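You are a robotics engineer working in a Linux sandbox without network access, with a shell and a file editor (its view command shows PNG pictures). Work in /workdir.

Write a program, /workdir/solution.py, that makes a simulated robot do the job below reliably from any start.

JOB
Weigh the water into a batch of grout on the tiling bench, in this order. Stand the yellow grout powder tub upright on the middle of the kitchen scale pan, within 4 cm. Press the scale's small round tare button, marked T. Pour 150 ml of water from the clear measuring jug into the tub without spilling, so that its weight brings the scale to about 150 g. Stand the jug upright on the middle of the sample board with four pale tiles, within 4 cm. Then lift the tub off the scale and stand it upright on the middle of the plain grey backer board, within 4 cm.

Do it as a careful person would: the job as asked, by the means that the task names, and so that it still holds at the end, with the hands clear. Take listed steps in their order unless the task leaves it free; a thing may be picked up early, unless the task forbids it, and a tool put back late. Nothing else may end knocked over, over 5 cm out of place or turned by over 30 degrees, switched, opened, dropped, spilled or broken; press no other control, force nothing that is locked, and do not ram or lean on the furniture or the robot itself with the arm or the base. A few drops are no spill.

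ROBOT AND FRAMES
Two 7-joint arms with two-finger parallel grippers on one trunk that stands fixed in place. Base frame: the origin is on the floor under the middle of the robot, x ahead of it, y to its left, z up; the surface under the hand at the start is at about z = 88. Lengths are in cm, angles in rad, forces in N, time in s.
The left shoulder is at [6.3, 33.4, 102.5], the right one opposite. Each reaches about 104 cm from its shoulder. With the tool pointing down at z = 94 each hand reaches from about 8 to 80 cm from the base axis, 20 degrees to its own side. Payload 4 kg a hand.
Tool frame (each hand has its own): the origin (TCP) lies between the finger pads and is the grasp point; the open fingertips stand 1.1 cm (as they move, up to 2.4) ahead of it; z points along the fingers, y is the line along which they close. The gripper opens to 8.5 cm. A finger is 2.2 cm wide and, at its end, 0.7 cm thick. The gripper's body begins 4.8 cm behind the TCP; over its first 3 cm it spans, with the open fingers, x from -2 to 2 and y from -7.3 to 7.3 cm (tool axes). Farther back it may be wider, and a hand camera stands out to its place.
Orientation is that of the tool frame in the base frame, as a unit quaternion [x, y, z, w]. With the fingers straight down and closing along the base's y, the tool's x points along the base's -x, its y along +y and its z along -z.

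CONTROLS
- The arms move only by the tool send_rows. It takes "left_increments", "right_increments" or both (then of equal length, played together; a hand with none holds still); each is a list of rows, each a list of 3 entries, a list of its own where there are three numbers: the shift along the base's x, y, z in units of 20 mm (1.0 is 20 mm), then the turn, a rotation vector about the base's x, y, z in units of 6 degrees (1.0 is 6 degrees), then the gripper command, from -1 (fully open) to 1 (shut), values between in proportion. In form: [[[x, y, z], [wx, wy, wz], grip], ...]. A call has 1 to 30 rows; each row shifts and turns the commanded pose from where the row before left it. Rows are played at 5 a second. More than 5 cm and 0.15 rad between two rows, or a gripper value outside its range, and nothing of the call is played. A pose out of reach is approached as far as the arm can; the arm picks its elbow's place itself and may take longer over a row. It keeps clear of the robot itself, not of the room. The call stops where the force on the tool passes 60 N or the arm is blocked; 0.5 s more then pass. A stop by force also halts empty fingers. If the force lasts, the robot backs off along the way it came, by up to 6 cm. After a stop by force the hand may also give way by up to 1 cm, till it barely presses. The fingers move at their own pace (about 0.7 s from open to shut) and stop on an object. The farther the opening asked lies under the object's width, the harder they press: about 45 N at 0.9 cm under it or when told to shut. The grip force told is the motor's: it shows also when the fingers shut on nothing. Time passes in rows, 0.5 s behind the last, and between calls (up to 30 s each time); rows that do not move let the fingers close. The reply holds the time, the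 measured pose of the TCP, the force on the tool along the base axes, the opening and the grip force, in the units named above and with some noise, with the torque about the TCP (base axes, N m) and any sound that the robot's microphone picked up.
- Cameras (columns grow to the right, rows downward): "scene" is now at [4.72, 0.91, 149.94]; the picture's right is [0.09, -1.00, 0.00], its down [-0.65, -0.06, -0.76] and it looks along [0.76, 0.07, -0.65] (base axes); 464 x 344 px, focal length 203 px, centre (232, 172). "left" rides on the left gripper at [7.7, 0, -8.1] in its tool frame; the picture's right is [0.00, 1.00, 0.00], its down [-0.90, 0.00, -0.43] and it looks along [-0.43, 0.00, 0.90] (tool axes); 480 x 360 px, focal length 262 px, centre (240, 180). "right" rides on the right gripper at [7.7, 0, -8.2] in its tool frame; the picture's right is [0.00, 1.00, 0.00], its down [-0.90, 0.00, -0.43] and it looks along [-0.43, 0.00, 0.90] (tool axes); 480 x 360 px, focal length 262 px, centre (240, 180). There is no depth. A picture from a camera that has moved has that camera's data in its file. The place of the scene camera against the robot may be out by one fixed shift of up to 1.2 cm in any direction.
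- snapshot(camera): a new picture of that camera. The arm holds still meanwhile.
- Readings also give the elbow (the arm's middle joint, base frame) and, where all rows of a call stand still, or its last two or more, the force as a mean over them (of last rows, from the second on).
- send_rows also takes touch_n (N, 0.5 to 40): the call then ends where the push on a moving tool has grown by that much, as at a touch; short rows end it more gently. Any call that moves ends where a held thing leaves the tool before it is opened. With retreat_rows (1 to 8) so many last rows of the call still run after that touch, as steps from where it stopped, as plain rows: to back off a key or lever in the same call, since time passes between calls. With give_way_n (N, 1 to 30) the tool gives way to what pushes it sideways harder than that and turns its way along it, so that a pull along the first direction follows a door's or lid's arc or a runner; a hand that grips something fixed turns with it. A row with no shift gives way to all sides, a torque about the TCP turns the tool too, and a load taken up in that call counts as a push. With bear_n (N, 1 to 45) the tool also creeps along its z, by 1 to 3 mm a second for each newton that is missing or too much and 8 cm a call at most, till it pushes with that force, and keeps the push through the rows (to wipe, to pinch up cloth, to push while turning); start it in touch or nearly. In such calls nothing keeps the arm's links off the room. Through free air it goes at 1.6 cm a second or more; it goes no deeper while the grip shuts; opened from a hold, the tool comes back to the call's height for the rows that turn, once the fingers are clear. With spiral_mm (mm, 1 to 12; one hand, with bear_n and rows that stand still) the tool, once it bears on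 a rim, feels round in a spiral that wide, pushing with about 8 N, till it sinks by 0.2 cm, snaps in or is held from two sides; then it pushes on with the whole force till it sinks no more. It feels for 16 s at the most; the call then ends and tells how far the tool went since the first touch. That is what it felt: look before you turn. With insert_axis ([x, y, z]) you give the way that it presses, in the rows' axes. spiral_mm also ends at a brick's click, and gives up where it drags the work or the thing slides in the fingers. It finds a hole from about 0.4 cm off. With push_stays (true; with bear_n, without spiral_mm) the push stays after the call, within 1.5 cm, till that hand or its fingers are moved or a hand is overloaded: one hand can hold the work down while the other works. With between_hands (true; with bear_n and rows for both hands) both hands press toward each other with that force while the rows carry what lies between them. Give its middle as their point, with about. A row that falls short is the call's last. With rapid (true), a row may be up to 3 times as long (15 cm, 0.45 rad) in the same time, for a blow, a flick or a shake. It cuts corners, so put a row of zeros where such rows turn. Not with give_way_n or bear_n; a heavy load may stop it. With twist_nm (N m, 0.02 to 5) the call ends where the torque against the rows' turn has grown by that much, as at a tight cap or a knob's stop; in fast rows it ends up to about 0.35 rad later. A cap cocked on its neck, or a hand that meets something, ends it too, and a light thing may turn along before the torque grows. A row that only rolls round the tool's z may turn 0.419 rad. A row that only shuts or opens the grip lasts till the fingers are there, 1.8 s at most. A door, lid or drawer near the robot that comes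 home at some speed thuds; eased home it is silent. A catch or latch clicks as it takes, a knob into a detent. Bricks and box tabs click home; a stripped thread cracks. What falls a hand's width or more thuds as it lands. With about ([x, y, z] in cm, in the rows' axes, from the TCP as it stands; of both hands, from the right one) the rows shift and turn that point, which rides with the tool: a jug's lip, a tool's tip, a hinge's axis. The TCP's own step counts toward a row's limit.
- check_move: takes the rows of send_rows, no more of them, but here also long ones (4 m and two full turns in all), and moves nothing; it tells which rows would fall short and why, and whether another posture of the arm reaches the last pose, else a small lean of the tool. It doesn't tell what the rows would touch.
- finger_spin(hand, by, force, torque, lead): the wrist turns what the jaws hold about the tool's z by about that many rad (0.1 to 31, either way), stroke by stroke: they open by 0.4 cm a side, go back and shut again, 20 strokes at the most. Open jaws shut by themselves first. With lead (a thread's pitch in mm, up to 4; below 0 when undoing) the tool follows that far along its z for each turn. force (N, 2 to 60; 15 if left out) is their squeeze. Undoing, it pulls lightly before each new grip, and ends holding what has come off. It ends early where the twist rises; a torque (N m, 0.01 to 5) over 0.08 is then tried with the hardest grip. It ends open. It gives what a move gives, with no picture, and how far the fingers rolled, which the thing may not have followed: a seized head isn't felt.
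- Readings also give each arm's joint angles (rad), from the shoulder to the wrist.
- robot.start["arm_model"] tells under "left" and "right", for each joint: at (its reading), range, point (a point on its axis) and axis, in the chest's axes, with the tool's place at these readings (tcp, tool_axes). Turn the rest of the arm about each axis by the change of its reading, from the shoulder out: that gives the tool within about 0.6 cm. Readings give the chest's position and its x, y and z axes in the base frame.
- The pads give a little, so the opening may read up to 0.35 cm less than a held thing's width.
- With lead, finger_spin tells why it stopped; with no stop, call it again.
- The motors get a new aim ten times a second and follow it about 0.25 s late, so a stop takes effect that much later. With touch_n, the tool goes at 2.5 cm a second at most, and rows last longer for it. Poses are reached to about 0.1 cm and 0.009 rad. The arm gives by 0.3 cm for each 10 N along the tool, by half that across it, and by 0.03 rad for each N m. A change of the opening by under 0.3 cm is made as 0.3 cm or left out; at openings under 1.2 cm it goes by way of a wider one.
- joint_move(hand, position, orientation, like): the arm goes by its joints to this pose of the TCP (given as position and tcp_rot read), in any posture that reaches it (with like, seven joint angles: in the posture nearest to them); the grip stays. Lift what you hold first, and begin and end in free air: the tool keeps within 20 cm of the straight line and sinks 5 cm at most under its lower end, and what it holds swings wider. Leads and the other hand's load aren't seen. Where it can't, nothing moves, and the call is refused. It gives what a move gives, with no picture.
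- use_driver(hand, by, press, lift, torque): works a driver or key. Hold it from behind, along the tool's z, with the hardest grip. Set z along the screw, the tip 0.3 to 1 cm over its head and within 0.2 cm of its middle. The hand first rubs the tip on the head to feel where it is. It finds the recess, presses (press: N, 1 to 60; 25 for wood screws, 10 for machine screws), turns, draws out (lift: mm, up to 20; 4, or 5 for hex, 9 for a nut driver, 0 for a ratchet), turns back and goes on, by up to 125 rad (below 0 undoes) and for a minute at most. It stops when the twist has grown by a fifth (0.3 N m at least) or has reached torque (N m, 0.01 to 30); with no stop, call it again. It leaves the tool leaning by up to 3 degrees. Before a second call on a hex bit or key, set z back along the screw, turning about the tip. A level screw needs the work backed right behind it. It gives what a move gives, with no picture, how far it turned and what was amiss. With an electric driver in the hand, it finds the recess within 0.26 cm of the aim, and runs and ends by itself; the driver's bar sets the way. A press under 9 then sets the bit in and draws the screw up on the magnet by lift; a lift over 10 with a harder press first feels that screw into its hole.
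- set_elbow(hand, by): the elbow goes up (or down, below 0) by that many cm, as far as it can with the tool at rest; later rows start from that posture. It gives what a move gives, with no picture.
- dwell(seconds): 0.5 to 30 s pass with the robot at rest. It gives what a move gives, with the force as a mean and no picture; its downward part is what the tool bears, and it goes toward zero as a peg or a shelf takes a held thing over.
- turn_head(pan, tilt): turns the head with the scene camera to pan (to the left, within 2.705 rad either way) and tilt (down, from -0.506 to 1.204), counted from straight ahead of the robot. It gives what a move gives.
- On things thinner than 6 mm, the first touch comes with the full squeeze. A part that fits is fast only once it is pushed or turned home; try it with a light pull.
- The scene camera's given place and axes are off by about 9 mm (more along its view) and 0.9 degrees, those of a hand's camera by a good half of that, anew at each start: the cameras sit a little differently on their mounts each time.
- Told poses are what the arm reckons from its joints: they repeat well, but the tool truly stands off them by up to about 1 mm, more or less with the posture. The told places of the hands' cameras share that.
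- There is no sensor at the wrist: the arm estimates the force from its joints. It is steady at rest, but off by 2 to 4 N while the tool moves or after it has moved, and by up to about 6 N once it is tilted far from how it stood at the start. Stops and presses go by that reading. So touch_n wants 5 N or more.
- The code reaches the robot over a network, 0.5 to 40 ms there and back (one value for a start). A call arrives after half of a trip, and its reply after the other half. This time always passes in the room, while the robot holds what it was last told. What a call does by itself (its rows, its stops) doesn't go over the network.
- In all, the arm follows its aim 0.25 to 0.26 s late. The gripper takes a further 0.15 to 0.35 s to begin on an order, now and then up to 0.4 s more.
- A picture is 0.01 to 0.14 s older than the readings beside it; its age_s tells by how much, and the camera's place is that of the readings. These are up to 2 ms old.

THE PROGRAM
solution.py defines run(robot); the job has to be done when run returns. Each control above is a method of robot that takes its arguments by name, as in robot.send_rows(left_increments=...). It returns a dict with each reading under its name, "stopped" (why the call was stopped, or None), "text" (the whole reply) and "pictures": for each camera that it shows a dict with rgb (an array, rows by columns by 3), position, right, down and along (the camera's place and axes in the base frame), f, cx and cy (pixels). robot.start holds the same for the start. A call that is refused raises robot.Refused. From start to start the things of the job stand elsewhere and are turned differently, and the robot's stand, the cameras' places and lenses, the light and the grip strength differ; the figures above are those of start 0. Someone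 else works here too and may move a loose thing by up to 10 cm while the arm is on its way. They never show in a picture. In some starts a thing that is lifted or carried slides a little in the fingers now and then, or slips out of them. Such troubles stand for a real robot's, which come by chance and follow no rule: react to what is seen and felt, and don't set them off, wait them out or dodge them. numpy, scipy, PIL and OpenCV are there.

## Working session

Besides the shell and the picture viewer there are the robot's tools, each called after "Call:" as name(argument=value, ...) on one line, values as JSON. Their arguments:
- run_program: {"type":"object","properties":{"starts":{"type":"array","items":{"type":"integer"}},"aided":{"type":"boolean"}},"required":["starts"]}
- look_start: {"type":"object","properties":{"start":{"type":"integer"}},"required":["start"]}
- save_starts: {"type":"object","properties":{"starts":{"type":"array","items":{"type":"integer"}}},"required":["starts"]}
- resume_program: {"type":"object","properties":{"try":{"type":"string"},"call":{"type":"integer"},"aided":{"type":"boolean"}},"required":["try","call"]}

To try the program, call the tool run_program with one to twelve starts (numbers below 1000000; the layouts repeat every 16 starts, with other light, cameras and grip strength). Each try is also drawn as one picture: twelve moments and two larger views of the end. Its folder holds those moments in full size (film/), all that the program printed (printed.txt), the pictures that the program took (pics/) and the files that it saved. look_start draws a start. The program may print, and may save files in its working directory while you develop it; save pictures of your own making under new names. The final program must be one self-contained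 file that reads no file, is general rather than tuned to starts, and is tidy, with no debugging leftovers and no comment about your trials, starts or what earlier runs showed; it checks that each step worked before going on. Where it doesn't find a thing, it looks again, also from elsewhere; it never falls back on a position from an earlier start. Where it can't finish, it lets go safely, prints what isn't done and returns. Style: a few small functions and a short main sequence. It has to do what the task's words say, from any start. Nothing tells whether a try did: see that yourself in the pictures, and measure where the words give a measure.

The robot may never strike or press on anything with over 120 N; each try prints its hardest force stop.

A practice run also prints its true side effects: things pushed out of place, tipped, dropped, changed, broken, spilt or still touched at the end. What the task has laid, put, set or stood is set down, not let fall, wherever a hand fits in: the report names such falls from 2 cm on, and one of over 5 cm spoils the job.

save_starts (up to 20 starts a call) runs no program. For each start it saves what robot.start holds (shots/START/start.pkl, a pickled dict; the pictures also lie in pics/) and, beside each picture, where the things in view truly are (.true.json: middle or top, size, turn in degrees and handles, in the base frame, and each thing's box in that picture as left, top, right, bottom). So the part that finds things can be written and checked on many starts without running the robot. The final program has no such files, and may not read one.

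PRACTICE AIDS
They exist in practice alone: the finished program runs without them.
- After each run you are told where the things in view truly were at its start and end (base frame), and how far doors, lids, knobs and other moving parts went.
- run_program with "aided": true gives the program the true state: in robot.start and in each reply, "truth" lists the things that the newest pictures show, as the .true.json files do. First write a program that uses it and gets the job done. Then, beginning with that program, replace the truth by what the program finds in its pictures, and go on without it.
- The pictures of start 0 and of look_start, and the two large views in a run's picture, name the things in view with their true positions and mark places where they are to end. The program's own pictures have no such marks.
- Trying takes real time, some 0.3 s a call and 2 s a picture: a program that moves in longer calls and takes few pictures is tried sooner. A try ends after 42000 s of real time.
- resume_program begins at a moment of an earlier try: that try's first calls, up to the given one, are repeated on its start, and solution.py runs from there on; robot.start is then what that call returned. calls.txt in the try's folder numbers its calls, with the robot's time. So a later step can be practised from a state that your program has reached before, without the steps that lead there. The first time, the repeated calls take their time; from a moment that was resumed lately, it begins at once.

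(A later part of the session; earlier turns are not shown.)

Call:
run_program(starts=[45,50,32,33,35,36,42,46,53,55,57,59], aided=true)

```text
start 45: the program ran to its end; ended at 412 s after 268 calls; force stops 0; side effects: none; picture: runs/013_start45/film.png
truly, at the start (base frame, cm): grout powder tub middle [69.3, 1.4, 94.0], turned 81.0 degrees; kitchen scale pan top [42.4, -27.8, 89.8], turned -90.0 degrees; kitchen scale tare button middle [32.0, -33.3, 89.9], slid to -0.0 (shut 0.0, open 0.2); measuring jug middle [43.5, 0.5, 95.2], turned -83.0 degrees; tiled sample board middle [39.5, 28.4, 89.0], turned -93.0 degrees; backer board middle [67.3, -34.0, 88.6], turned -77.0 degrees; kitchen scale middle [40.6, -27.8, 88.9], turned -90.0 degrees; tile snapper carriage middle [44.6, -53.0, 100.6], slid to 0.0 (shut 0.0, open 34.5)
truly, at the end (base frame, cm): grout powder tub middle [67.5, -33.6, 95.2], turned 64.0 degrees; kitchen scale pan top [42.4, -27.8, 89.8], turned -90.0 degrees; kitchen scale tare button middle [32.0, -33.3, 89.9], slid to -0.0 (shut 0.0, open 0.2); measuring jug middle [40.4, 29.0, 97.2], turned 38.0 degrees; tiled sample board middle [39.5, 28.4, 89.0], turned -93.0 degrees; backer board middle [67.3, -34.0, 88.6], turned -77.0 degrees; tile snapper carriage middle [44.6, -53.0, 100.6], slid to 0.0 (shut 0.0, open 34.5); tile snapper lever middle [51.1, -72.3, 103.5], turned to -0.0 degrees (shut 0.0, open 32.0); scoring wheel middle [44.6, -53.0, 94.4], slid to -0.0 (shut 0.0, open 0.6); corner fixing block middle [71.1, -54.8, 122.2], turned -90.0 degrees; grout sponge middle [37.0, 60.0, 90.5]; lever connector middle [71.7, -47.1, 129.0], turned 1.0 degrees; lever connector middle [71.7, -47.1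, 121.7], turned 2.0 degrees; lever connector middle [71.7, -43.2, 129.0], turned 2.0 degrees; lever connector middle [71.7, -43.2, 121.7], turned 3.0 degrees; corner fixing block middle [74.5, -54.9, 122.2], turned -92.0 degrees
truly, parts that move: kitchen scale tare button slides from 0 (shut) to 2 (open) mm: -0 at the start, -0 to 1.2 on the way, -0 at the end; tile snapper carriage slides from 0 (shut) to 345 (open) mm: 0 at the start, 0 to 0 on the way, 0 at the end; scoring wheel slides from 0 (shut) to 6 (open) mm: -0 at the start, -0 to -0 on the way, -0 at the end; tile snapper lever turns from 0 (shut) to 32 (open) degrees: -0 at the start, -0 to -0 on the way, -0 at the end; bottom third bits cabinet drawer slides from 0 (shut) to 125 (open) mm: 0 at the start, 0 to 0 on the way, 0 at the end; bottom left bits cabinet drawer slides from 0 (shut) to 125 (open) mm: 0 at the start, 0 to 0 on the way, 0 at the end; third left bits cabinet drawer slides from 0 (shut) to 125 (open) mm: 0 at the start, 0 to 0 on the way, 0 at the end; third third bits cabinet drawer slides from 0 (shut) to 125 (open) mm: 0 at the start, 0 to 0 on the way, 0 at the end
The scale shows 150 g.
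280s held False jug sunk 1.3 op 0.99 _water/deliver/carry/well_held
0:0 20:0 21:0 22:0 23:0 24:0 25:0 26:0
412s end 112 pics 961 s real

start 50: the program ran to its end; ended at 405 s after 269 calls; force stops 0; side effects: none; picture: runs/013_start50/film.png
truly, at the start (base frame, cm): grout powder tub middle [71.0, -16.7, 94.0], turned 155.0 degrees; kitchen scale pan top [42.4, -39.8, 89.8], turned -90.0 degrees; kitchen scale tare button middle [32.0, -45.3, 89.9], slid to -0.0 (shut 0.0, open 0.2); measuring jug middle [40.1, -19.3, 95.2], turned 40.0 degrees; tiled sample board middle [34.4, 31.9, 89.0], turned 5.0 degrees; backer board middle [70.8, -55.1, 88.6], turned -101.0 degrees; kitchen scale middle [40.6, -39.8, 88.9], turned -90.0 degrees; tile snapper carriage middle [44.6, -58.0, 100.6], slid to 0.0 (shut 0.0, open 34.5); scoring wheel middle [44.6, -58.0, 94.4], slid to -0.0 (shut 0.0, open 0.6); corner fixing block middle [71.1, -40.4, 122.2], turned -90.0 degrees; corner fixing block middle [71.1, -40.4, 129.5], turned -87.0 degrees; notched trowel middle [64.6, 26.2, 91.0], turned 105.0 degrees; lever connector middle [71.7, -48.2, 129.0], turned 2.0 degrees; corner fixing block middle [74.6, -40.4, 122.2], turned -89.0 degrees; lever connector middle [71.7, -52.0, 121.7], turned 2.0 degrees; corner fixing block middle [74.6, -40.4, 129.5], turned -89.0 degrees
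truly, at the end (base frame, cm): grout powder tub middle [70.8, -55.0, 95.2], turned 128.0 degrees; kitchen scale pan top [42.4, -39.8, 89.8], turned -90.0 degrees; measuring jug middle [34.9, 33.2, 97.2], turned 43.0 degrees; tiled sample board middle [34.4, 31.9, 89.0], turned 5.0 degrees; backer board middle [70.8, -55.1, 88.6], turned -101.0 degrees; tile snapper carriage middle [44.6, -58.0, 100.6], slid to 0.0 (shut 0.0, open 34.5); scoring wheel middle [44.6, -58.0, 94.4], slid to -0.0 (shut 0.0, open 0.6); tile snapper lever middle [51.1, -77.2, 103.5], turned to -0.0 degrees (shut 0.0, open 32.0); corner fixing block middle [71.1, -59.8, 129.5], turned -91.0 degrees; corner fixing block middle [71.1, -59.8, 122.2], turned -90.0 degrees; grout sponge middle [37.0, 55.0, 90.5]; lever connector middle [71.7, -52.0, 129.0], turned 1.0 degrees; lever connector middle [71.7, -52.0, 121.7], turned 2.0 degrees; lever connector middle [71.7, -48.2, 129.0], turned 2.0 degrees; lever connector middle [71.7, -48.2, 121.7], turned 3.0 degrees; lever connector middle [71.7, -71.4, 121.7], turned -2.0 degrees
truly, parts that move: kitchen scale tare button slides from 0 (shut) to 2 (open) mm: -0 at the start, -0 to 1.5 on the way, -0 at the end; tile snapper carriage slides from 0 (shut) to 345 (open) mm: 0 at the start, 0 to 0 on the way, 0 at the end; scoring wheel slides from 0 (shut) to 6 (open) mm: -0 at the start, -0 to -0 on the way, -0 at the end; tile snapper lever turns from 0 (shut) to 32 (open) degrees: -0 at the start, -0 to -0 on the way, -0 at the end; third left bits cabinet drawer slides from 0 (shut) to 125 (open) mm: 0 at the start, 0 to 0 on the way, 0 at the end; second left bits cabinet drawer slides from 0 (shut) to 125 (open) mm: 0 at the start, 0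 to 0 on the way, 0 at the end; bottom left bits cabinet drawer slides from 0 (shut) to 125 (open) mm: 0 at the start, 0 to 0 on the way, 0 at the end; bottom second bits cabinet drawer slides from 0 (shut) to 125 (open) mm: 0 at the start, 0 to 0 on the way, 0 at the end
The scale shows 150 g.
0:0 20:0 21:0 22:0 23:0 24:0 25:0 26:0
405s end 115 pics 902 s real

start 32: the program ran to its end; ended at 319 s after 217 calls; force stops 0; side effects: none; picture: runs/013_start32/film.png
truly, at the start (base frame, cm): grout powder tub middle [75.0, -4.6, 94.0], turned 49.0 degrees; kitchen scale pan top [57.4, -23.0, 89.8], turned -90.0 degrees; kitchen scale tare button middle [47.0, -28.5, 89.9], slid to -0.0 (shut 0.0, open 0.2); measuring jug middle [47.5, -1.5, 95.2], turned 166.0 degrees; tiled sample board middle [54.7, 28.9, 89.0], turned -7.0 degrees; backer board middle [84.0, -30.0, 88.6], turned 90.0 degrees; kitchen scale middle [55.6, -23.0, 88.9], turned -90.0 degrees
truly, at the end (base frame, cm): grout powder tub middle [84.0, -29.6, 95.2], turned 29.0 degrees; kitchen scale pan top [57.4, -23.0, 89.8], turned -90.0 degrees; kitchen scale tare button middle [47.0, -28.5, 89.9], slid to -0.0 (shut 0.0, open 0.2); measuring jug middle [53.6, 28.3, 97.2], turned -161.0 degrees; tiled sample board middle [54.7, 28.9, 89.0], turned -7.0 degrees; backer board middle [84.0, -30.0, 88.6], turned 90.0 degrees; tile snapper carriage middle [54.6, -53.0, 100.6], slid to 0.0 (shut 0.0, open 34.5); tile snapper lever middle [61.1, -72.3, 103.5], turned to -0.0 degrees (shut 0.0, open 32.0); scoring wheel middle [54.6, -53.0, 94.4], slid to -0.0 (shut 0.0, open 0.6); grout sponge middle [47.0, 60.0, 90.5]; marked tile middle [38.1, -77.0, 88.4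], turned 90.0 degrees
truly, parts that move: kitchen scale tare button slides from 0 (shut) to 2 (open) mm: -0 at the start, -0 to 1.3 on the way, -0 at the end; tile snapper carriage slides from 0 (shut) to 345 (open) mm: 0 at the start, 0 to 0 on the way, 0 at the end; tile snapper lever turns from 0 (shut) to 32 (open) degrees: -0 at the start, -0 to -0 on the way, -0 at the end; scoring wheel slides from 0 (shut) to 6 (open) mm: -0 at the start, -0 to -0 on the way, -0 at the end; bottom left bits cabinet drawer slides from 0 (shut) to 125 (open) mm: 0 at the start, 0 to 0 on the way, 0 at the end; third left bits cabinet drawer slides from 0 (shut) to 125 (open) mm: 0 at the start, 0 to 0 on the way, 0 at the end; bottom second bits cabinet drawer slides from 0 (shut) to 125 (open) mm: 0 at the start, 0 to 0 on the way, 0 at the end
The scale shows 150 g.
277s plan move the tub  safety 1.5 best 1.5
0:0 20:0 21:0 22:0 23:0 24:0 25:0 26:0
318s end 94 pics 768 s real

start 33: the program ran to its end; ended at 396 s after 259 calls; force stops 0; side effects: none; picture: runs/013_start33/film.png
truly, at the start (base frame, cm): grout powder tub middle [73.4, 7.8, 94.0], turned 94.0 degrees; kitchen scale pan top [47.4, -29.2, 89.8], turned -90.0 degrees; kitchen scale tare button middle [37.0, -34.7, 89.9], slid to -0.0 (shut 0.0, open 0.2); measuring jug middle [41.6, -7.5, 95.2], turned -37.0 degrees; tiled sample board middle [48.1, 26.4, 89.0], turned -84.0 degrees; backer board middle [75.0, -30.9, 88.6], turned 73.0 degrees; grout sponge middle [42.0, 60.0, 90.5]; kitchen scale middle [45.6, -29.2, 88.9], turned -90.0 degrees; tile snapper carriage middle [49.6, -53.0, 100.6], slid to 0.0 (shut 0.0, open 34.5)
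truly, at the end (base frame, cm): grout powder tub middle [74.5, -30.8, 95.2], turned 67.0 degrees; kitchen scale pan top [47.4, -29.2, 89.8], turned -90.0 degrees; kitchen scale tare button middle [37.0, -34.7, 89.9], slid to -0.0 (shut 0.0, open 0.2); measuring jug middle [49.1, 27.1, 97.2], turned 42.0 degrees; tiled sample board middle [48.1, 26.4, 89.0], turned -84.0 degrees; backer board middle [75.0, -30.9, 88.6], turned 73.0 degrees; tile snapper carriage middle [49.6, -53.0, 100.6], slid to 0.0 (shut 0.0, open 34.5); tile snapper lever middle [56.1, -72.3, 103.5], turned to -0.0 degrees (shut 0.0, open 32.0); scoring wheel middle [49.6, -53.0, 94.4], slid to -0.0 (shut 0.0, open 0.6); grout sponge middle [42.0, 60.0, 90.5]; corner fixing block middle [76.1, -54.9, 129.5], turned -91.0 degrees; corner fixing block middle [76.1, -54.8, 122.2], turned -90.0 degrees; lever connector middle [76.7, -66.5, 129.0], turned 0.0 degrees; lever connector middle [76.7, -66.5, 121.7], turned -2.0 degrees; marked tile middle [33.1, -77.0, 88.4], turned 90.0 degrees; lever connector middle [76.7, -47.1, 129.0], turned 1.0 degrees
truly, parts that move: kitchen scale tare button slides from 0 (shut) to 2 (open) mm: -0 at the start, -0 to 1.7 on the way, -0 at the end; tile snapper carriage slides from 0 (shut) to 345 (open) mm: 0 at the start, 0 to 0 on the way, 0 at the end; tile snapper lever turns from 0 (shut) to 32 (open) degrees: -0 at the start, -0 to -0 on the way, -0 at the end; scoring wheel slides from 0 (shut) to 6 (open) mm: -0 at the start, -0 to -0 on the way, -0 at the end; bottom left bits cabinet drawer slides from 0 (shut) to 125 (open) mm: 0 at the start, 0 to 0 on the way, 0 at the end; third left bits cabinet drawer slides from 0 (shut) to 125 (open) mm: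 0 at the start, 0 to 0 on the way, 0 at the end; bottom second bits cabinet drawer slides from 0 (shut) to 125 (open) mm: 0 at the start, 0 to 0 on the way, 0 at the end; bottom third bits cabinet drawer slides from 0 (shut) to 125 (open) mm: 0 at the start, 0 to 0 on the way, 0 at the end
The scale shows 150 g.
259s held False jug sunk 1.4 op 1.0 _water/deliver/carry/well_held
0:0 20:0 21:0 22:0 23:0 24:0 25:0 26:0
395s end 111 pics 1000 s real

start 35: the program ran to its end; ended at 591 s after 357 calls; force stops 0; side effects: none; picture: runs/013_start35/film.png
truly, at the start (base frame, cm): grout powder tub middle [80.3, 3.2, 94.0], turned 90.0 degrees; kitchen scale pan top [47.4, -32.2, 89.8], turned -90.0 degrees; kitchen scale tare button middle [37.0, -37.7, 89.9], slid to -0.0 (shut 0.0, open 0.2); measuring jug middle [37.4, -14.1, 95.2], turned -176.0 degrees; tiled sample board middle [46.2, 16.8, 89.0], turned 81.0 degrees; backer board middle [74.0, -39.2, 88.6], turned 90.0 degrees; grout sponge middle [42.0, 60.0, 90.5]; adhesive tub middle [69.6, 70.0, 93.3], turned -90.0 degrees; kitchen scale middle [45.6, -32.2, 88.9], turned -90.0 degrees; tile snapper carriage middle [49.6, -53.0, 100.6], slid to 0.0 (shut 0.0, open 34.5); notched trowel middle [69.6, 33.8, 91.0], turned 105.0 degrees
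truly, at the end (base frame, cm): grout powder tub middle [76.8, -39.4, 95.2], turned 89.0 degrees; kitchen scale pan top [47.4, -32.2, 89.8], turned -90.0 degrees; kitchen scale tare button middle [37.0, -37.7, 89.9], slid to -0.0 (shut 0.0, open 0.2); measuring jug middle [45.8, 17.0, 97.2], turned -179.0 degrees; tiled sample board middle [46.2, 16.8, 89.0], turned 81.0 degrees; backer board middle [77.4, -39.2, 88.6], turned 86.0 degrees; tile snapper carriage middle [49.6, -53.0, 100.6], slid to 0.0 (shut 0.0, open 34.5); tile snapper lever middle [56.1, -72.2, 103.5], turned to -0.0 degrees (shut 0.0, open 32.0); scoring wheel middle [49.6, -53.0, 94.4], slid to -0.0 (shut 0.0, open 0.6); grout sponge middle [42.0, 60.0, 90.5]; corner fixing block middle [76.1, -54.8, 129.5], turned -91.0 degrees; corner fixing block middle [76.1, -54.8, 122.2], turned -90.0 degrees; lever connector middle [76.7, -62.6, 129.0], turned -1.0 degrees; lever connector middle [76.7, -66.4, 121.7], turned -2.0 degrees; marked tile middle [33.1, -77.0, 88.4], turned 90.0 degrees; lever connector middle [76.7, -47.0, 129.0], turned 1.0 degrees
truly, parts that move: kitchen scale tare button slides from 0 (shut) to 2 (open) mm: -0 at the start, -0 to 1.3 on the way, -0 at the end; tile snapper carriage slides from 0 (shut) to 345 (open) mm: 0 at the start, 0 to 0 on the way, 0 at the end; scoring wheel slides from 0 (shut) to 6 (open) mm: -0 at the start, -0 to -0 on the way, -0 at the end; tile snapper lever turns from 0 (shut) to 32 (open) degrees: -0 at the start, -0 to -0 on the way, -0 at the end; bottom left bits cabinet drawer slides from 0 (shut) to 125 (open) mm: 0 at the start, 0 to 0 on the way, 0 at the end; third left bits cabinet drawer slides from 0 (shut) to 125 (open) mm: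 0 at the start, 0 to 0 on the way, 0 at the end; bottom second bits cabinet drawer slides from 0 (shut) to 125 (open) mm: 0 at the start, 0 to 0 on the way, 0 at the end; third second bits cabinet drawer slides from 0 (shut) to 125 (open) mm: 0 at the start, 0 to 0 on the way, 0 at the end
The scale shows 150 g.
293s held False tub sunk 2.3 op 0.84 nd_tub/deliver/carry/well_held
302s moved tub [-5.7  2.5  0. ] right achieve/stand_tub/deliver/let_go
302s WRONG backer [-3.8  0.3  4. ] right achieve/stand_tub/deliver/let_go
333s send_rows stopped in row 5 (right hand): the force on the tool changed by as muc ub/take_hold/take_hold/go/move
335s take False tub right safety 3.7 op 3.57 f 0
363s send_rows stopped in row 6 (right hand): the force on the tool changed by as muc ub/take_hold/take_hold/go/move
365s take False tub right safety 3.8 op 3.57 f 0
371s moved backer [ 3.3  0.  -3.8] scene achieve/stand_tub/survey
379s WRONG tub [ 1.5 -0.3  0. ] right chieve/stand_tub/take_hold/take_hold
390s send_rows stopped in row 6 (right hand): the force on the tool changed by as muc ub/take_hold/take_hold/go/move
392s take False tub right safety 2.0 op 3.57 f 0
405s WRONG tub [ 1.4 -1.1  0. ] right chieve/stand_tub/take_hold/take_hold
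417s send_rows stopped in row 6 (right hand): the force on the tool changed by as muc ub/take_hold/take_hold/go/move
418s take False tub right safety 2.0 op 3.57 f 0
444s send_rows stopped in row 6 (right hand): the force on the tool changed by as muc ub/take_hold/take_hold/go/move
445s take False tub right safety 2.0 op 3.57 f 0
470s send_rows stopped in row 6 (right hand): the force on the tool changed by as muc ub/take_hold/take_hold/go/move
472s take False tub right safety 2.0 op 3.57 f 0
496s send_rows stopped in row 6 (right hand): the force on the tool changed by as muc ub/take_hold/take_hold/go/move
498s take False tub right safety 2.0 op 3.57 f 0
503s WRONG tub [ 1.9 -0.2  0. ] scene achieve/stand_tub/survey
515s moved tub [-1.9  0.8  0. ] right chieve/stand_tub/take_hold/take_hold
530s held False tub sunk 3.5 op 0.2 nd_tub/deliver/carry/well_held
531s send_rows stopped in row 1 (right hand): the held thing left the tool; the comma hieve/stand_tub/deliver/let_go
0:0 20:0 21:0 22:0 23:0 24:0 25:0 26:0
591s end 149 pics 1438 s real

start 36: the program ran to its end; ended at 322 s after 221 calls; force stops 0; side effects: none; picture: runs/013_start36/film.png
truly, at the start (base frame, cm): grout powder tub middle [76.2, 1.4, 94.0], turned 38.0 degrees; kitchen scale pan top [42.4, -16.9, 89.8], turned -90.0 degrees; kitchen scale tare button middle [32.0, -22.4, 89.9], slid to -0.0 (shut 0.0, open 0.2); measuring jug middle [38.8, 5.9, 95.2], turned 12.0 degrees; tiled sample board middle [36.5, 36.5, 89.0], turned -174.0 degrees; backer board middle [70.5, -42.1, 88.6], turned -85.0 degrees; kitchen scale middle [40.6, -16.9, 88.9], turned -90.0 degrees; tile snapper carriage middle [44.6, -53.0, 100.6], slid to 0.0 (shut 0.0, open 34.5)
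truly, at the end (base frame, cm): grout powder tub middle [70.5, -42.0, 95.2], turned -93.0 degrees; kitchen scale pan top [42.4, -16.9, 89.8], turned -90.0 degrees; measuring jug middle [38.0, 37.3, 97.2], turned 56.0 degrees; tiled sample board middle [36.5, 36.5, 89.0], turned -174.0 degrees; backer board middle [70.5, -42.1, 88.6], turned -85.0 degrees; tile snapper carriage middle [44.6, -53.0, 100.6], slid to 0.0 (shut 0.0, open 34.5); tile snapper lever middle [51.1, -72.3, 103.5], turned to -0.0 degrees (shut 0.0, open 32.0); scoring wheel middle [44.6, -53.0, 94.4], slid to -0.0 (shut 0.0, open 0.6); corner fixing block middle [71.1, -54.9, 129.5], turned -91.0 degrees; corner fixing block middle [71.1, -54.8, 122.2], turned -90.0 degrees; grout sponge middle [37.0, 60.0, 90.5]; lever connector middle [71.7, -66.5, 129.0], turned 0.0 degrees; lever connector middle [71.7, -66.5, 121.7], turned -2.0 degrees; lever connector middle [71.7, -47.1, 129.0], turned 1.0 degrees; lever connector middle [71.7, -47.1, 121.7], turned 2.0 degrees; lever connector middle [71.7, -43.2, 129.0], turned 2.0 degrees
truly, parts that move: kitchen scale tare button slides from 0 (shut) to 2 (open) mm: -0 at the start, -0 to 1.7 on the way, -0 at the end; tile snapper carriage slides from 0 (shut) to 345 (open) mm: 0 at the start, 0 to 0 on the way, 0 at the end; tile snapper lever turns from 0 (shut) to 32 (open) degrees: -0 at the start, -0 to -0 on the way, -0 at the end; scoring wheel slides from 0 (shut) to 6 (open) mm: -0 at the start, -0 to -0 on the way, -0 at the end; bottom third bits cabinet drawer slides from 0 (shut) to 125 (open) mm: 0 at the start, 0 to 0 on the way, 0 at the end; third third bits cabinet drawer slides from 0 (shut) to 125 (open) mm: 0 at the start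, 0 to 0 on the way, 0 at the end; bottom right bits cabinet drawer slides from 0 (shut) to 125 (open) mm: 0 at the start, 0 to 0 on the way, 0 at the end; bottom left bits cabinet drawer slides from 0 (shut) to 125 (open) mm: 0 at the start, 0 to 0 on the way, 0 at the end
The scale shows 150 g.
0:0 20:0 21:0 22:0 23:0 24:0 25:0 26:0
321s end 100 pics 779 s real

start 42: the program ran to its end; ended at 300 s after 210 calls; force stops 0; side effects: none; picture: runs/013_start42/film.png
truly, at the start (base frame, cm): grout powder tub middle [73.8, -10.0, 94.0], turned -64.0 degrees; kitchen scale pan top [47.4, -34.7, 89.8], turned -90.0 degrees; kitchen scale tare button middle [37.0, -40.2, 89.9], slid to -0.0 (shut 0.0, open 0.2); measuring jug middle [48.0, -12.6, 95.2], turned 176.0 degrees; tiled sample board middle [48.2, 25.4, 89.0], turned -87.0 degrees; backer board middle [77.6, -39.2, 88.6], turned 88.0 degrees; kitchen scale middle [45.6, -34.7, 88.9], turned -90.0 degrees
truly, at the end (base frame, cm): grout powder tub middle [77.4, -39.0, 95.2], turned -128.0 degrees; kitchen scale pan top [47.4, -34.7, 89.8], turned -90.0 degrees; kitchen scale tare button middle [37.0, -40.2, 89.9], slid to -0.0 (shut 0.0, open 0.2); measuring jug middle [47.3, 25.2, 97.2], turned -165.0 degrees; tiled sample board middle [48.2, 25.4, 89.0], turned -87.0 degrees; backer board middle [77.6, -39.2, 88.6], turned 88.0 degrees; tile snapper carriage middle [49.6, -58.0, 100.6], slid to 0.0 (shut 0.0, open 34.5); scoring wheel middle [49.6, -58.0, 94.4], slid to -0.0 (shut 0.0, open 0.6); tile snapper lever middle [56.1, -77.2, 103.5], turned to -0.0 degrees (shut 0.0, open 32.0); grout sponge middle [42.0, 55.0, 90.5]; corner fixing block middle [76.1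, -59.8, 129.5], turned -91.0 degrees; corner fixing block middle [76.1, -59.8, 122.2], turned -90.0 degrees; lever connector middle [76.7, -52.0, 129.0], turned 1.0 degrees; lever connector middle [76.7, -52.0, 121.7], turned 2.0 degrees; lever connector middle [76.7, -48.2, 129.0], turned 2.0 degrees; lever connector middle [76.7, -71.4, 129.0], turned 0.0 degrees
truly, parts that move: kitchen scale tare button slides from 0 (shut) to 2 (open) mm: -0 at the start, -0 to 1.4 on the way, -0 at the end; tile snapper carriage slides from 0 (shut) to 345 (open) mm: 0 at the start, 0 to 0 on the way, 0 at the end; scoring wheel slides from 0 (shut) to 6 (open) mm: -0 at the start, -0 to -0 on the way, -0 at the end; tile snapper lever turns from 0 (shut) to 32 (open) degrees: -0 at the start, -0 to -0 on the way, -0 at the end; bottom left bits cabinet drawer slides from 0 (shut) to 125 (open) mm: 0 at the start, 0 to 0 on the way, 0 at the end; third left bits cabinet drawer slides from 0 (shut) to 125 (open) mm: 0 at the start, 0 to 0 on the way, 0 at the end; second left bits cabinet drawer slides from 0 (shut) to 125 (open) mm: 0 at the start, 0 to 0 on the way, 0 at the end; bottom second bits cabinet drawer slides from 0 (shut) to 125 (open) mm: 0 at the start, 0 to 0 on the way, 0 at the end
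The scale shows 150 g.
0:0 20:0 21:0 22:0 23:0 24:0 25:0 26:0
299s end 96 pics 748 s real

start 46: the program ran to its end; ended at 322 s after 214 calls; force stops 0; side effects: none; picture: runs/013_start46/film.png
truly, at the start (base frame, cm): grout powder tub middle [69.3, -2.0, 94.0], turned 156.0 degrees; kitchen scale pan top [42.4, -23.2, 89.8], turned -90.0 degrees; kitchen scale tare button middle [32.0, -28.7, 89.9], slid to -0.0 (shut 0.0, open 0.2); measuring jug middle [39.9, -0.7, 95.2], turned -7.0 degrees; tiled sample board middle [35.3, 23.3, 89.0], turned -168.0 degrees; backer board middle [71.9, -31.3, 88.6], turned 83.0 degrees; grout sponge middle [37.0, 55.0, 90.5]; kitchen scale middle [40.6, -23.2, 88.9], turned -90.0 degrees; notched trowel middle [64.6, 42.8, 91.0], turned 105.0 degrees; adhesive tub middle [64.6, 65.0, 93.3], turned -90.0 degrees
truly, at the end (base frame, cm): grout powder tub middle [71.7, -30.6, 95.2], turned 115.0 degrees; kitchen scale pan top [42.4, -23.2, 89.8], turned -90.0 degrees; kitchen scale tare button middle [32.0, -28.7, 89.9], slid to -0.0 (shut 0.0, open 0.2); measuring jug middle [36.2, 23.8, 97.2], turned 27.0 degrees; tiled sample board middle [35.3, 23.3, 89.0], turned -168.0 degrees; backer board middle [71.9, -31.3, 88.6], turned 83.0 degrees; tile snapper carriage middle [44.6, -58.0, 100.6], slid to 0.0 (shut 0.0, open 34.5); scoring wheel middle [44.6, -58.0, 94.4], slid to -0.0 (shut 0.0, open 0.6); tile snapper lever middle [51.1, -77.3, 103.5], turned to -0.0 degrees (shut 0.0, open 32.0); corner fixing block middle [71.1, -59.9, 129.5], turned -91.0 degrees; corner fixing block middle [71.1, -59.8, 122.2], turned -90.0 degrees; grout sponge middle [37.0, 55.0, 90.5]; lever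 connector middle [71.7, -52.1, 129.0], turned 1.0 degrees; lever connector middle [71.7, -52.1, 121.7], turned 2.0 degrees; lever connector middle [71.7, -48.2, 129.0], turned 2.0 degrees; lever connector middle [71.7, -48.2, 121.7], turned 3.0 degrees
truly, parts that move: kitchen scale tare button slides from 0 (shut) to 2 (open) mm: -0 at the start, -0 to 1.6 on the way, -0 at the end; tile snapper carriage slides from 0 (shut) to 345 (open) mm: 0 at the start, 0 to 0 on the way, 0 at the end; scoring wheel slides from 0 (shut) to 6 (open) mm: -0 at the start, -0 to -0 on the way, -0 at the end; bottom second bits cabinet drawer slides from 0 (shut) to 125 (open) mm: 0 at the start, 0 to 0 on the way, 0 at the end; tile snapper lever turns from 0 (shut) to 32 (open) degrees: -0 at the start, -0 to -0 on the way, -0 at the end; bottom third bits cabinet drawer slides from 0 (shut) to 125 (open) mm: 0 at the start, 0 to 0 on the way, 0 at the end; bottom left bits cabinet drawer slides from 0 (shut) to 125 (open) mm: 0 at the start, 0 to 0 on the way, 0 at the end; third left bits cabinet drawer slides from 0 (shut) to 125 (open) mm: 0 at the start, 0 to 0 on the way, 0 at the end
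The scale shows 150 g.
0:0 20:0 21:0 22:0 23:0 24:0 25:0 26:0
322s end 98 pics 819 s real

start 53: the program ran to its end; ended at 389 s after 253 calls; force stops 0; side effects: none; picture: runs/013_start53/film.png
truly, at the start (base frame, cm): grout powder tub middle [69.0, -4.5, 94.0], turned -102.0 degrees; kitchen scale pan top [47.4, -37.5, 89.8], turned -90.0 degrees; kitchen scale tare button middle [37.0, -43.0, 89.9], slid to -0.0 (shut 0.0, open 0.2); measuring jug middle [49.2, -10.5, 95.2], turned -47.0 degrees; tiled sample board middle [37.8, 22.1, 89.0], turned 78.0 degrees; backer board middle [71.4, -39.9, 88.6], turned -79.0 degrees; grout sponge middle [42.0, 55.0, 90.5]; kitchen scale middle [45.6, -37.5, 88.9], turned -90.0 degrees
truly, at the end (base frame, cm): grout powder tub middle [71.4, -39.6, 95.2], turned -145.0 degrees; kitchen scale pan top [47.4, -37.5, 89.8], turned -90.0 degrees; kitchen scale tare button middle [37.0, -43.0, 89.9], slid to -0.0 (shut 0.0, open 0.2); measuring jug middle [39.2, 22.3, 97.2], turned 21.0 degrees; tiled sample board middle [37.8, 22.1, 89.0], turned 78.0 degrees; backer board middle [71.4, -39.9, 88.6], turned -79.0 degrees; tile snapper carriage middle [49.6, -58.0, 100.6], slid to 0.0 (shut 0.0, open 34.5); scoring wheel middle [49.6, -58.0, 94.4], slid to -0.0 (shut 0.0, open 0.6); tile snapper lever middle [56.1, -77.3, 103.5], turned to -0.0 degrees (shut 0.0, open 32.0); grout sponge middle [42.0, 55.0, 90.5]; corner fixing block middle [76.1, -59.9, 129.5], turned -91.0 degrees; corner fixing block middle [76.1, -59.8, 122.2], turned -90.0 degrees; lever connector middle [76.7, -52.1, 129.0], turned 1.0 degrees; lever connector middle [76.7, -52.1, 121.7], turned 2.0 degrees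; lever connector middle [76.7, -48.2, 129.0], turned 2.0 degrees; lever connector middle [76.7, -48.2, 121.7], turned 3.0 degrees
truly, parts that move: kitchen scale tare button slides from 0 (shut) to 2 (open) mm: -0 at the start, -0 to 1.7 on the way, -0 at the end; tile snapper carriage slides from 0 (shut) to 345 (open) mm: 0 at the start, 0 to 0 on the way, 0 at the end; scoring wheel slides from 0 (shut) to 6 (open) mm: -0 at the start, -0 to -0 on the way, -0 at the end; tile snapper lever turns from 0 (shut) to 32 (open) degrees: -0 at the start, -0 to -0 on the way, -0 at the end; bottom left bits cabinet drawer slides from 0 (shut) to 125 (open) mm: 0 at the start, 0 to 0 on the way, 0 at the end; third left bits cabinet drawer slides from 0 (shut) to 125 (open) mm: 0 at the start, 0 to 0 on the way, 0 at the end; bottom second bits cabinet drawer slides from 0 (shut) to 125 (open) mm: 0 at the start, 0 to 0 on the way, 0 at the end; second left bits cabinet drawer slides from 0 (shut) to 125 (open) mm: 0 at the start, 0 to 0 on the way, 0 at the end
The scale shows 150 g.
0:0 20:0 21:0 22:0 23:0 24:0 25:0 26:0
388s end 107 pics 879 s real

start 55: the program ran to its end; ended at 320 s after 214 calls; force stops 0; side effects: none; picture: runs/013_start55/film.png
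truly, at the start (base frame, cm): grout powder tub middle [63.6, 0.1, 94.0], turned -14.0 degrees; kitchen scale pan top [47.4, -26.7, 89.8], turned -90.0 degrees; kitchen scale tare button middle [37.0, -32.2, 89.9], slid to -0.0 (shut 0.0, open 0.2); measuring jug middle [38.9, -8.8, 95.2], turned 164.0 degrees; tiled sample board middle [41.6, 39.0, 89.0], turned 13.0 degrees; backer board middle [72.6, -35.5, 88.6], turned -95.0 degrees; kitchen scale middle [45.6, -26.7, 88.9], turned -90.0 degrees; tile snapper carriage middle [49.6, -48.0, 100.6], slid to 0.0 (shut 0.0, open 34.5); scoring wheel middle [49.6, -48.0, 94.4], slid to -0.0 (shut 0.0, open 0.6); corner fixing block middle [76.1, -30.5, 122.2], turned -90.0 degrees
truly, at the end (base frame, cm): grout powder tub middle [72.8, -36.1, 95.2], turned -49.0 degrees; kitchen scale pan top [47.4, -26.7, 89.8], turned -90.0 degrees; kitchen scale tare button middle [37.0, -32.2, 89.9], slid to -0.0 (shut 0.0, open 0.2); measuring jug middle [40.6, 37.6, 97.2], turned -148.0 degrees; tiled sample board middle [41.6, 39.0, 89.0], turned 13.0 degrees; backer board middle [72.6, -35.5, 88.6], turned -95.0 degrees; tile snapper carriage middle [49.6, -48.0, 100.6], slid to 0.0 (shut 0.0, open 34.5); tile snapper lever middle [56.1, -67.3, 103.5], turned to -0.0 degrees (shut 0.0, open 32.0); scoring wheel middle [49.6, -48.0, 94.4], slid to -0.0 (shut 0.0, open 0.6); grout sponge middle [42.0, 65.0, 90.5]; marked tile middle [33.1, -72.0, 88.4], turned 90.0 degrees; lever connector middle [76.7, -61.5, 129.0], turned 0.0 degrees; lever connector middle [76.7, -61.5, 121.7], turned -2.0 degrees; corner fixing block middle [76.1, -49.9, 129.5], turned -91.0 degrees; corner fixing block middle [76.1, -49.8, 122.2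], turned -90.0 degrees; lever connector middle [76.7, -42.1, 129.0], turned 1.0 degrees
truly, parts that move: kitchen scale tare button slides from 0 (shut) to 2 (open) mm: -0 at the start, -0 to 1.4 on the way, -0 at the end; tile snapper carriage slides from 0 (shut) to 345 (open) mm: 0 at the start, 0 to 0 on the way, 0 at the end; scoring wheel slides from 0 (shut) to 6 (open) mm: -0 at the start, -0 to -0 on the way, -0 at the end; tile snapper lever turns from 0 (shut) to 32 (open) degrees: -0 at the start, -0 to -0 on the way, -0 at the end; bottom left bits cabinet drawer slides from 0 (shut) to 125 (open) mm: 0 at the start, 0 to 0 on the way, 0 at the end; third left bits cabinet drawer slides from 0 (shut) to 125 (open) mm: 0 at the start, 0 to 0 on the way, 0 at the end; bottom second bits cabinet drawer slides from 0 (shut) to 125 (open) mm: 0 at the start, 0 to 0 on the way, 0 at the end; bottom third bits cabinet drawer slides from 0 (shut) to 125 (open) mm: 0 at the start, 0 to 0 on the way, 0 at the end
The scale shows 150 g.
0:0 20:0 21:0 22:0 23:0 24:0 25:0 26:0
319s end 100 pics 824 s real

start 57: the program ran to its end; ended at 365 s after 248 calls; force stops 0; side effects: none; picture: runs/013_start57/film.png
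truly, at the start (base frame, cm): grout powder tub middle [78.7, -11.0, 94.0], turned -109.0 degrees; kitchen scale pan top [47.4, -33.6, 89.8], turned -90.0 degrees; kitchen scale tare button middle [37.0, -39.1, 89.9], slid to -0.0 (shut 0.0, open 0.2); measuring jug middle [46.3, -12.7, 95.2], turned 111.0 degrees; tiled sample board middle [43.8, 21.5, 89.0], turned -99.0 degrees; backer board middle [74.0, -40.6, 88.6], turned 90.0 degrees; kitchen scale middle [45.6, -33.6, 88.9], turned -90.0 degrees; tile snapper carriage middle [49.6, -53.0, 100.6], slid to 0.0 (shut 0.0, open 34.5); scoring wheel middle [49.6, -53.0, 94.4], slid to -0.0 (shut 0.0, open 0.6); corner fixing block middle [76.1, -35.4, 122.2], turned -90.0 degrees; corner fixing block middle [76.1, -35.4, 129.5], turned -87.0 degrees; lever connector middle [76.7, -43.2, 121.7], turned 3.0 degrees; corner fixing block middle [76.1, -35.4, 136.8], turned -93.0 degrees; lever connector middle [76.7, -43.2, 129.0], turned 2.0 degrees; corner fixing block middle [79.6, -35.4, 122.2], turned -89.0 degrees; lever connector middle [76.7, -47.0, 121.7], turned 2.0 degrees
truly, at the end (base frame, cm): grout powder tub middle [74.1, -41.4, 95.2], turned -102.0 degrees; kitchen scale pan top [47.4, -33.6, 89.8], turned -90.0 degrees; kitchen scale tare button middle [37.0, -39.1, 89.9], slid to -0.0 (shut 0.0, open 0.2); measuring jug middle [45.1, 21.6, 97.2], turned 31.0 degrees; tiled sample board middle [43.8, 21.5, 89.0], turned -99.0 degrees; backer board middle [74.0, -40.6, 88.6], turned 90.0 degrees; tile snapper carriage middle [49.6, -53.0, 100.6], slid to 0.0 (shut 0.0, open 34.5); tile snapper lever middle [56.1, -72.2, 103.5], turned to -0.0 degrees (shut 0.0, open 32.0); scoring wheel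 middle [49.6, -53.0, 94.4], slid to -0.0 (shut 0.0, open 0.6); grout sponge middle [42.0, 60.0, 90.5]; corner fixing block middle [76.1, -54.8, 129.5], turned -91.0 degrees; corner fixing block middle [76.1, -54.8, 122.2], turned -90.0 degrees; lever connector middle [76.7, -62.6, 129.0], turned -1.0 degrees; lever connector middle [76.7, -62.6, 121.7], turned -2.0 degrees; lever connector middle [76.7, -66.4, 121.7], turned -2.0 degrees; marked tile middle [33.1, -77.0, 88.4], turned 90.0 degrees
truly, parts that move: kitchen scale tare button slides from 0 (shut) to 2 (open) mm: -0 at the start, -0 to 1.3 on the way, -0 at the end; tile snapper carriage slides from 0 (shut) to 345 (open) mm: 0 at the start, 0 to 0 on the way, 0 at the end; scoring wheel slides from 0 (shut) to 6 (open) mm: -0 at the start, -0 to -0 on the way, -0 at the end; tile snapper lever turns from 0 (shut) to 32 (open) degrees: -0 at the start, -0 to -0 on the way, -0 at the end; bottom left bits cabinet drawer slides from 0 (shut) to 125 (open) mm: 0 at the start, 0 to 0 on the way, 0 at the end; third left bits cabinet drawer slides from 0 (shut) to 125 (open) mm: 0 at the start, 0 to 0 on the way, 0 at the end; second left bits cabinet drawer slides from 0 (shut) to 125 (open) mm: 0 at the start, 0 to 0 on the way, 0 at the end; bottom second bits cabinet drawer slides from 0 (shut) to 125 (open) mm: 0 at the start, 0 to 0 on the way, 0 at the end
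The scale shows 150 g.
0:0 20:0 21:0 22:0 23:0 24:0 25:0 26:0
364s end 107 pics 878 s real

start 59: the program ran to its end; ended at 303 s after 221 calls; force stops 0; side effects: none; picture: runs/013_start59/film.png
truly, at the start (base frame, cm): grout powder tub middle [77.0, -3.5, 94.0], turned -86.0 degrees; kitchen scale pan top [47.4, -38.7, 89.8], turned -90.0 degrees; kitchen scale tare button middle [37.0, -44.2, 89.9], slid to -0.0 (shut 0.0, open 0.2); measuring jug middle [52.4, -16.9, 95.2], turned 144.0 degrees; tiled sample board middle [40.1, 17.6, 89.0], turned -62.0 degrees; backer board middle [71.8, -52.6, 88.6], turned 101.0 degrees; grout sponge middle [42.0, 55.0, 90.5]; kitchen scale middle [45.6, -38.7, 88.9], turned -90.0 degrees; tile snapper carriage middle [49.6, -58.0, 100.6], slid to 0.0 (shut 0.0, open 34.5); scoring wheel middle [49.6, -58.0, 94.4], slid to -0.0 (shut 0.0, open 0.6); corner fixing block middle [76.1, -40.5, 122.2], turned -90.0 degrees
truly, at the end (base frame, cm): grout powder tub middle [71.6, -52.8, 95.2], turned -129.0 degrees; kitchen scale pan top [47.4, -38.7, 89.8], turned -90.0 degrees; kitchen scale tare button middle [37.0, -44.2, 89.9], slid to -0.0 (shut 0.0, open 0.2); measuring jug middle [39.7, 18.6, 97.2], turned 177.0 degrees; tiled sample board middle [40.1, 17.6, 89.0], turned -62.0 degrees; backer board middle [71.8, -52.6, 88.6], turned 101.0 degrees; tile snapper carriage middle [49.6, -58.0, 100.6], slid to 0.0 (shut 0.0, open 34.5); scoring wheel middle [49.6, -58.0, 94.4], slid to -0.0 (shut 0.0, open 0.6); tile snapper lever middle [56.1, -77.3, 103.5], turned to -0.0 degrees (shut 0.0, open 32.0); grout sponge middle [42.0, 55.0, 90.5]; corner fixing block middle [76.1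, -59.9, 129.5], turned -91.0 degrees; corner fixing block middle [76.1, -59.8, 122.2], turned -90.0 degrees; lever connector middle [76.7, -52.1, 129.0], turned 1.0 degrees; lever connector middle [76.7, -52.1, 121.7], turned 2.0 degrees; lever connector middle [76.7, -48.2, 129.0], turned 2.0 degrees; lever connector middle [76.7, -48.2, 121.7], turned 3.0 degrees
truly, parts that move: kitchen scale tare button slides from 0 (shut) to 2 (open) mm: -0 at the start, -0 to 1.1 on the way, -0 at the end; tile snapper carriage slides from 0 (shut) to 345 (open) mm: 0 at the start, 0 to 0 on the way, 0 at the end; scoring wheel slides from 0 (shut) to 6 (open) mm: -0 at the start, -0 to -0 on the way, -0 at the end; tile snapper lever turns from 0 (shut) to 32 (open) degrees: -0 at the start, -0 to -0 on the way, -0 at the end; bottom left bits cabinet drawer slides from 0 (shut) to 125 (open) mm: 0 at the start, 0 to 0 on the way, 0 at the end; third left bits cabinet drawer slides from 0 (shut) to 125 (open) mm: 0 at the start, 0 to 0 on the way, 0 at the end; bottom second bits cabinet drawer slides from 0 (shut) to 125 (open) mm: 0 at the start, 0 to 0 on the way, 0 at the end; third second bits cabinet drawer slides from 0 (shut) to 125 (open) mm: 0 at the start, 0 to 0 on the way, 0 at the end
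The scale shows 150 g.
0:0 20:0 21:0 22:0 23:0 24:0 25:0 26:0
302s end 102 pics 772 s real
```

```bash
cd /workdir && awk '$1+0>=283 && $1+0<=380' runs/013_start35/full.txt | cut -c1-200 | sed 's/achieve\///'; awk '$1+0>=500' runs/013_start35/full.txt | cut -c1-200 | sed 's/achieve\///' | grep -v "take_hold/take_hold" ; cat dev/show.py
```

```text
288s take True tub right safety 3.8 op 0.99 f 42
289s held True tub sunk 0.4 op 0.99 stand_tub/lift/carry/well_held
289s 85 scene stand_tub/lift/carry jug [-0.1  0.3  0.2] tiles [ 0.3 -0.2 -1. ] backer? [-0.6  0.3  0. ] cutter? [-0.   0.5  0. ]
291s held True tub sunk 0.2 op 0.84 nd_tub/deliver/carry/well_held
291s 87 scene stand_tub/deliver/carry jug [-0.1  0.3  0.2] tiles [ 0.3 -0.2 -1. ] scale [ 0.1 -0.4 -1.2] backer? [-0.6  0.3  0. ] cutter? [-0.   0.5  0. ]
293s held False tub sunk 2.3 op 0.84 nd_tub/deliver/carry/well_held
302s moved tub [-5.7  2.5  0. ] right stand_tub/deliver/let_go
302s WRONG backer [-3.8  0.3  4. ] right stand_tub/deliver/let_go
302s 89 right stand_tub/deliver/let_go tub* [0.1 0.4 0. ] jug? [-0.1  0.3  0.2] tiles? [ 0.3 -0.2 -1. ] scale? [ 0.1 -0.4 -1.2] backer? [-3.8  0.3  4. ] cutter? [-0.   0.5  0. ]
309s 90 scene stand_tub/survey tub [0.1 0.4 0. ] jug [-0.1  0.3  0.2] tiles [ 0.3 -0.2 -1. ] scale [ 0.1 -0.4 -1.2] backer [-3.8  0.3  4. ] cutter? [-0.   0.5  0. ]
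323s 91 scene stand_tub/take_hold/take_hold tub [0.1 0.4 0. ] jug [-0.1  0.3  0.2] tiles [ 0.3 -0.2 -1. ] scale [ 0.1 -0.4 -1.2] backer [-3.8  0.3  4. ] cutter? [-0.   0.5  0. ]
323s 92 right stand_tub/take_hold/take_hold tub* [-0.1  0.5  0. ] jug? [-0.1  0.3  0.2] tiles? [ 0.3 -0.2 -1. ] scale? [ 0.1 -0.4 -1.2] backer? [-3.8  0.3  4. ] cutter? [-0.   0.5  0. ]
329s 93 scene stand_tub/take_hold/take_hold tub [-0.1  0.5  0. ] jug [-0.1  0.3  0.2] tiles [ 0.3 -0.2 -1. ] scale [ 0.1 -0.4 -1.2] backer [-3.8  0.3  4. ] cutter? [-0.   0.5  0. ]
329s 94 right stand_tub/take_hold/take_hold tub* [-0.1  0.5  0. ] jug? [-0.1  0.3  0.2] tiles? [ 0.3 -0.2 -1. ] scale? [ 0.1 -0.4 -1.2] backer? [-3.8  0.3  4. ] cutter? [-0.   0.5  0. ]
333s send_rows stopped in row 5 (right hand): the force on the tool changed by as muc ub/take_hold/take_hold/go/move
335s take False tub right safety 3.7 op 3.57 f 0
345s 95 scene stand_tub/survey tub [0.  0.3 0. ] jug [-0.1  0.3  0.2] tiles [ 0.3 -0.2 -1. ] scale [ 0.1 -0.4 -1.2] backer [-3.8  0.3  4. ] cutter? [-0.   0.5  0. ]
352s 96 scene stand_tub/take_hold/take_hold tub [0.  0.3 0. ] jug [-0.1  0.3  0.2] tiles [ 0.3 -0.2 -1. ] scale [ 0.1 -0.4 -1.2] backer? [-3.8  0.3  4. ] cutter? [-0.   0.5  0. ]
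352s 97 right stand_tub/take_hold/take_hold tub* [0.1 0.4 0. ] jug? [-0.1  0.3  0.2] tiles? [ 0.3 -0.2 -1. ] scale? [ 0.1 -0.4 -1.2] backer? [-3.8  0.3  4. ] cutter? [-0.   0.5  0. ]
358s 98 scene stand_tub/take_hold/take_hold tub [0.1 0.4 0. ] jug [-0.1  0.3  0.2] tiles [ 0.3 -0.2 -1. ] scale [ 0.1 -0.4 -1.2] backer? [-3.8  0.3  4. ] cutter? [-0.   0.5  0. ]
358s 99 right stand_tub/take_hold/take_hold tub* [-0.1  0.1  0. ] jug? [-0.1  0.3  0.2] tiles? [ 0.3 -0.2 -1. ] scale? [ 0.1 -0.4 -1.2] backer? [-3.8  0.3  4. ] cutter? [-0.   0.5  0. ]
363s send_rows stopped in row 6 (right hand): the force on the tool changed by as muc ub/take_hold/take_hold/go/move
365s take False tub right safety 3.8 op 3.57 f 0
371s moved backer [ 3.3  0.  -3.8] scene stand_tub/survey
371s 100 scene stand_tub/survey tub [-0.  0.  0.] jug [-0.1  0.3  0.2] tiles [ 0.3 -0.2 -1. ] scale [ 0.1 -0.4 -1.2] backer* [-0.5  0.3  0.2] cutter? [-0.   0.5  0. ]
379s 101 scene stand_tub/take_hold/take_hold tub [-0.  0.  0.] jug [-0.1  0.3  0.2] tiles [ 0.3 -0.2 -1. ] scale [ 0.1 -0.4 -1.2] backer? [-0.5  0.3  0.2] cutter? [-0.   0.5  0. ]
379s WRONG tub [ 1.5 -0.3  0. ] right chieve/stand_tub/take_hold/take_hold
379s 102 right stand_tub/take_hold/take_hold tub* [ 1.5 -0.3  0. ] jug? [-0.1  0.3  0.2] tiles? [ 0.3 -0.2 -1. ] scale? [ 0.1 -0.4 -1.2] backer? [-0.5  0.3  0.2] cutter? [-0.   0.5  0. ]
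503s WRONG tub [ 1.9 -0.2  0. ] scene stand_tub/survey
503s 125 scene stand_tub/survey tub [ 1.9 -0.2  0. ] jug [-0.1  0.3  0.2] tiles [ 0.3 -0.2 -1. ] scale [ 0.1 -0.4 -1.2] backer* [-0.6  0.  -0.4] cutter? [-0.   0.5  0. ]
527s take True tub right safety 1.9 op 0.99 f 42
528s held True tub sunk 0.0 op 0.96 stand_tub/lift/carry/well_held
528s 131 scene stand_tub/lift/carry jug [-0.1  0.3  0.2] tiles [ 0.3 -0.2 -1. ] scale [ 0.1 -0.4 -1.2] backer? [-0.6  0.  -0.4] cutter? [-0.   0.5  0. ]
530s held False tub sunk 3.5 op 0.2 nd_tub/deliver/carry/well_held
531s send_rows stopped in row 1 (right hand): the held thing left the tool; the comma hieve/stand_tub/deliver/let_go
531s 133 right stand_tub/deliver/let_go tub [-0.1 -0.1  0. ] jug? [-0.1  0.3  0.2] tiles? [ 0.3 -0.2 -1. ] scale? [ 0.1 -0.4 -1.2] backer? [-0.6  0.  -0.4] cutter? [-0.   0.5  0. ]
546s 134 scene stand_tub/survey tub [-0.1 -0.2  0. ] jug [-0.1  0.3  0.2] tiles [ 0.3 -0.2 -1. ] scale [ 0.1 -0.4 -1.2] backer [-0.6  0.  -0.4] cutter? [-0.   0.5  0. ]
568s take True tub right safety 2.0 op 0.99 f 41
569s held True tub sunk 0.3 op 0.99 stand_tub/lift/carry/well_held
569s 140 scene stand_tub/lift/carry jug [-0.1  0.3  0.2] tiles [ 0.3 -0.2 -1. ] scale [ 0.1 -0.4 -1.2] backer [-0.6  0.  -0.4] cutter? [-0.   0.5  0. ]
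571s held True tub sunk 0.4 op 0.99 nd_tub/deliver/carry/well_held
571s 142 scene stand_tub/deliver/carry jug [-0.1  0.3  0.2] tiles [ 0.3 -0.2 -1. ] scale [ 0.1 -0.4 -1.2] backer [-0.6  0.  -0.4] cutter? [-0.   0.5  0. ]
573s held True tub sunk 0.4 op 0.99 nd_tub/deliver/carry/well_held
573s 144 scene stand_tub/deliver/carry jug [-0.1  0.3  0.2] tiles [ 0.3 -0.2 -1. ] scale [ 0.1 -0.4 -1.2] backer [-0.6  0.  -0.4] cutter? [-0.   0.5  0. ]
573s 145 right stand_tub/deliver jug? [-0.1  0.3  0.2] tiles? [ 0.3 -0.2 -1. ] scale? [ 0.1 -0.4 -1.2] backer? [-0.6  0.  -0.4] cutter? [-0.   0.5  0. ]
581s 146 right stand_tub/deliver/let_go tub [0.  0.2 0. ] jug? [-0.1  0.3  0.2] tiles? [ 0.3 -0.2 -1. ] scale? [ 0.1 -0.4 -1.2] backer* [ 0.3  0.4 -0.4] cutter? [-0.   0.5  0. ]
591s 147 scene stand_tub/survey tub [0.  0.2 0. ] jug [-0.1  0.3  0.2] tiles [ 0.3 -0.2 -1. ] scale [ 0.1 -0.4 -1.2] backer [ 0.3  0.4 -0.4] cutter? [-0.   0.5  0. ]
591s 148 scene stand_jug/survey tub [0.  0.2 0. ] jug [-0.1  0.3  0.2] tiles [ 0.3 -0.2 -1. ] scale [ 0.1 -0.4 -1.2] backer [ 0.3  0.4 -0.4] cutter? [-0.   0.5  0. ]
591s end 149 pics 1438 s real
exec(open('dev/data.py').read())
import sys
L=load(sys.argv[1]); ims=[]
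for i in map(int,sys.argv[3:]):
    im=L[i]['pic']['rgb'].copy(); cv2.putText(im,f"{i} {L[i]['read']['time']:.0f}s {L[i]['tag'][-34:]}",(3,14),0,0.5,(0,255,255)); ims.append(im)
tile(ims,int(sys.argv[2]))
```

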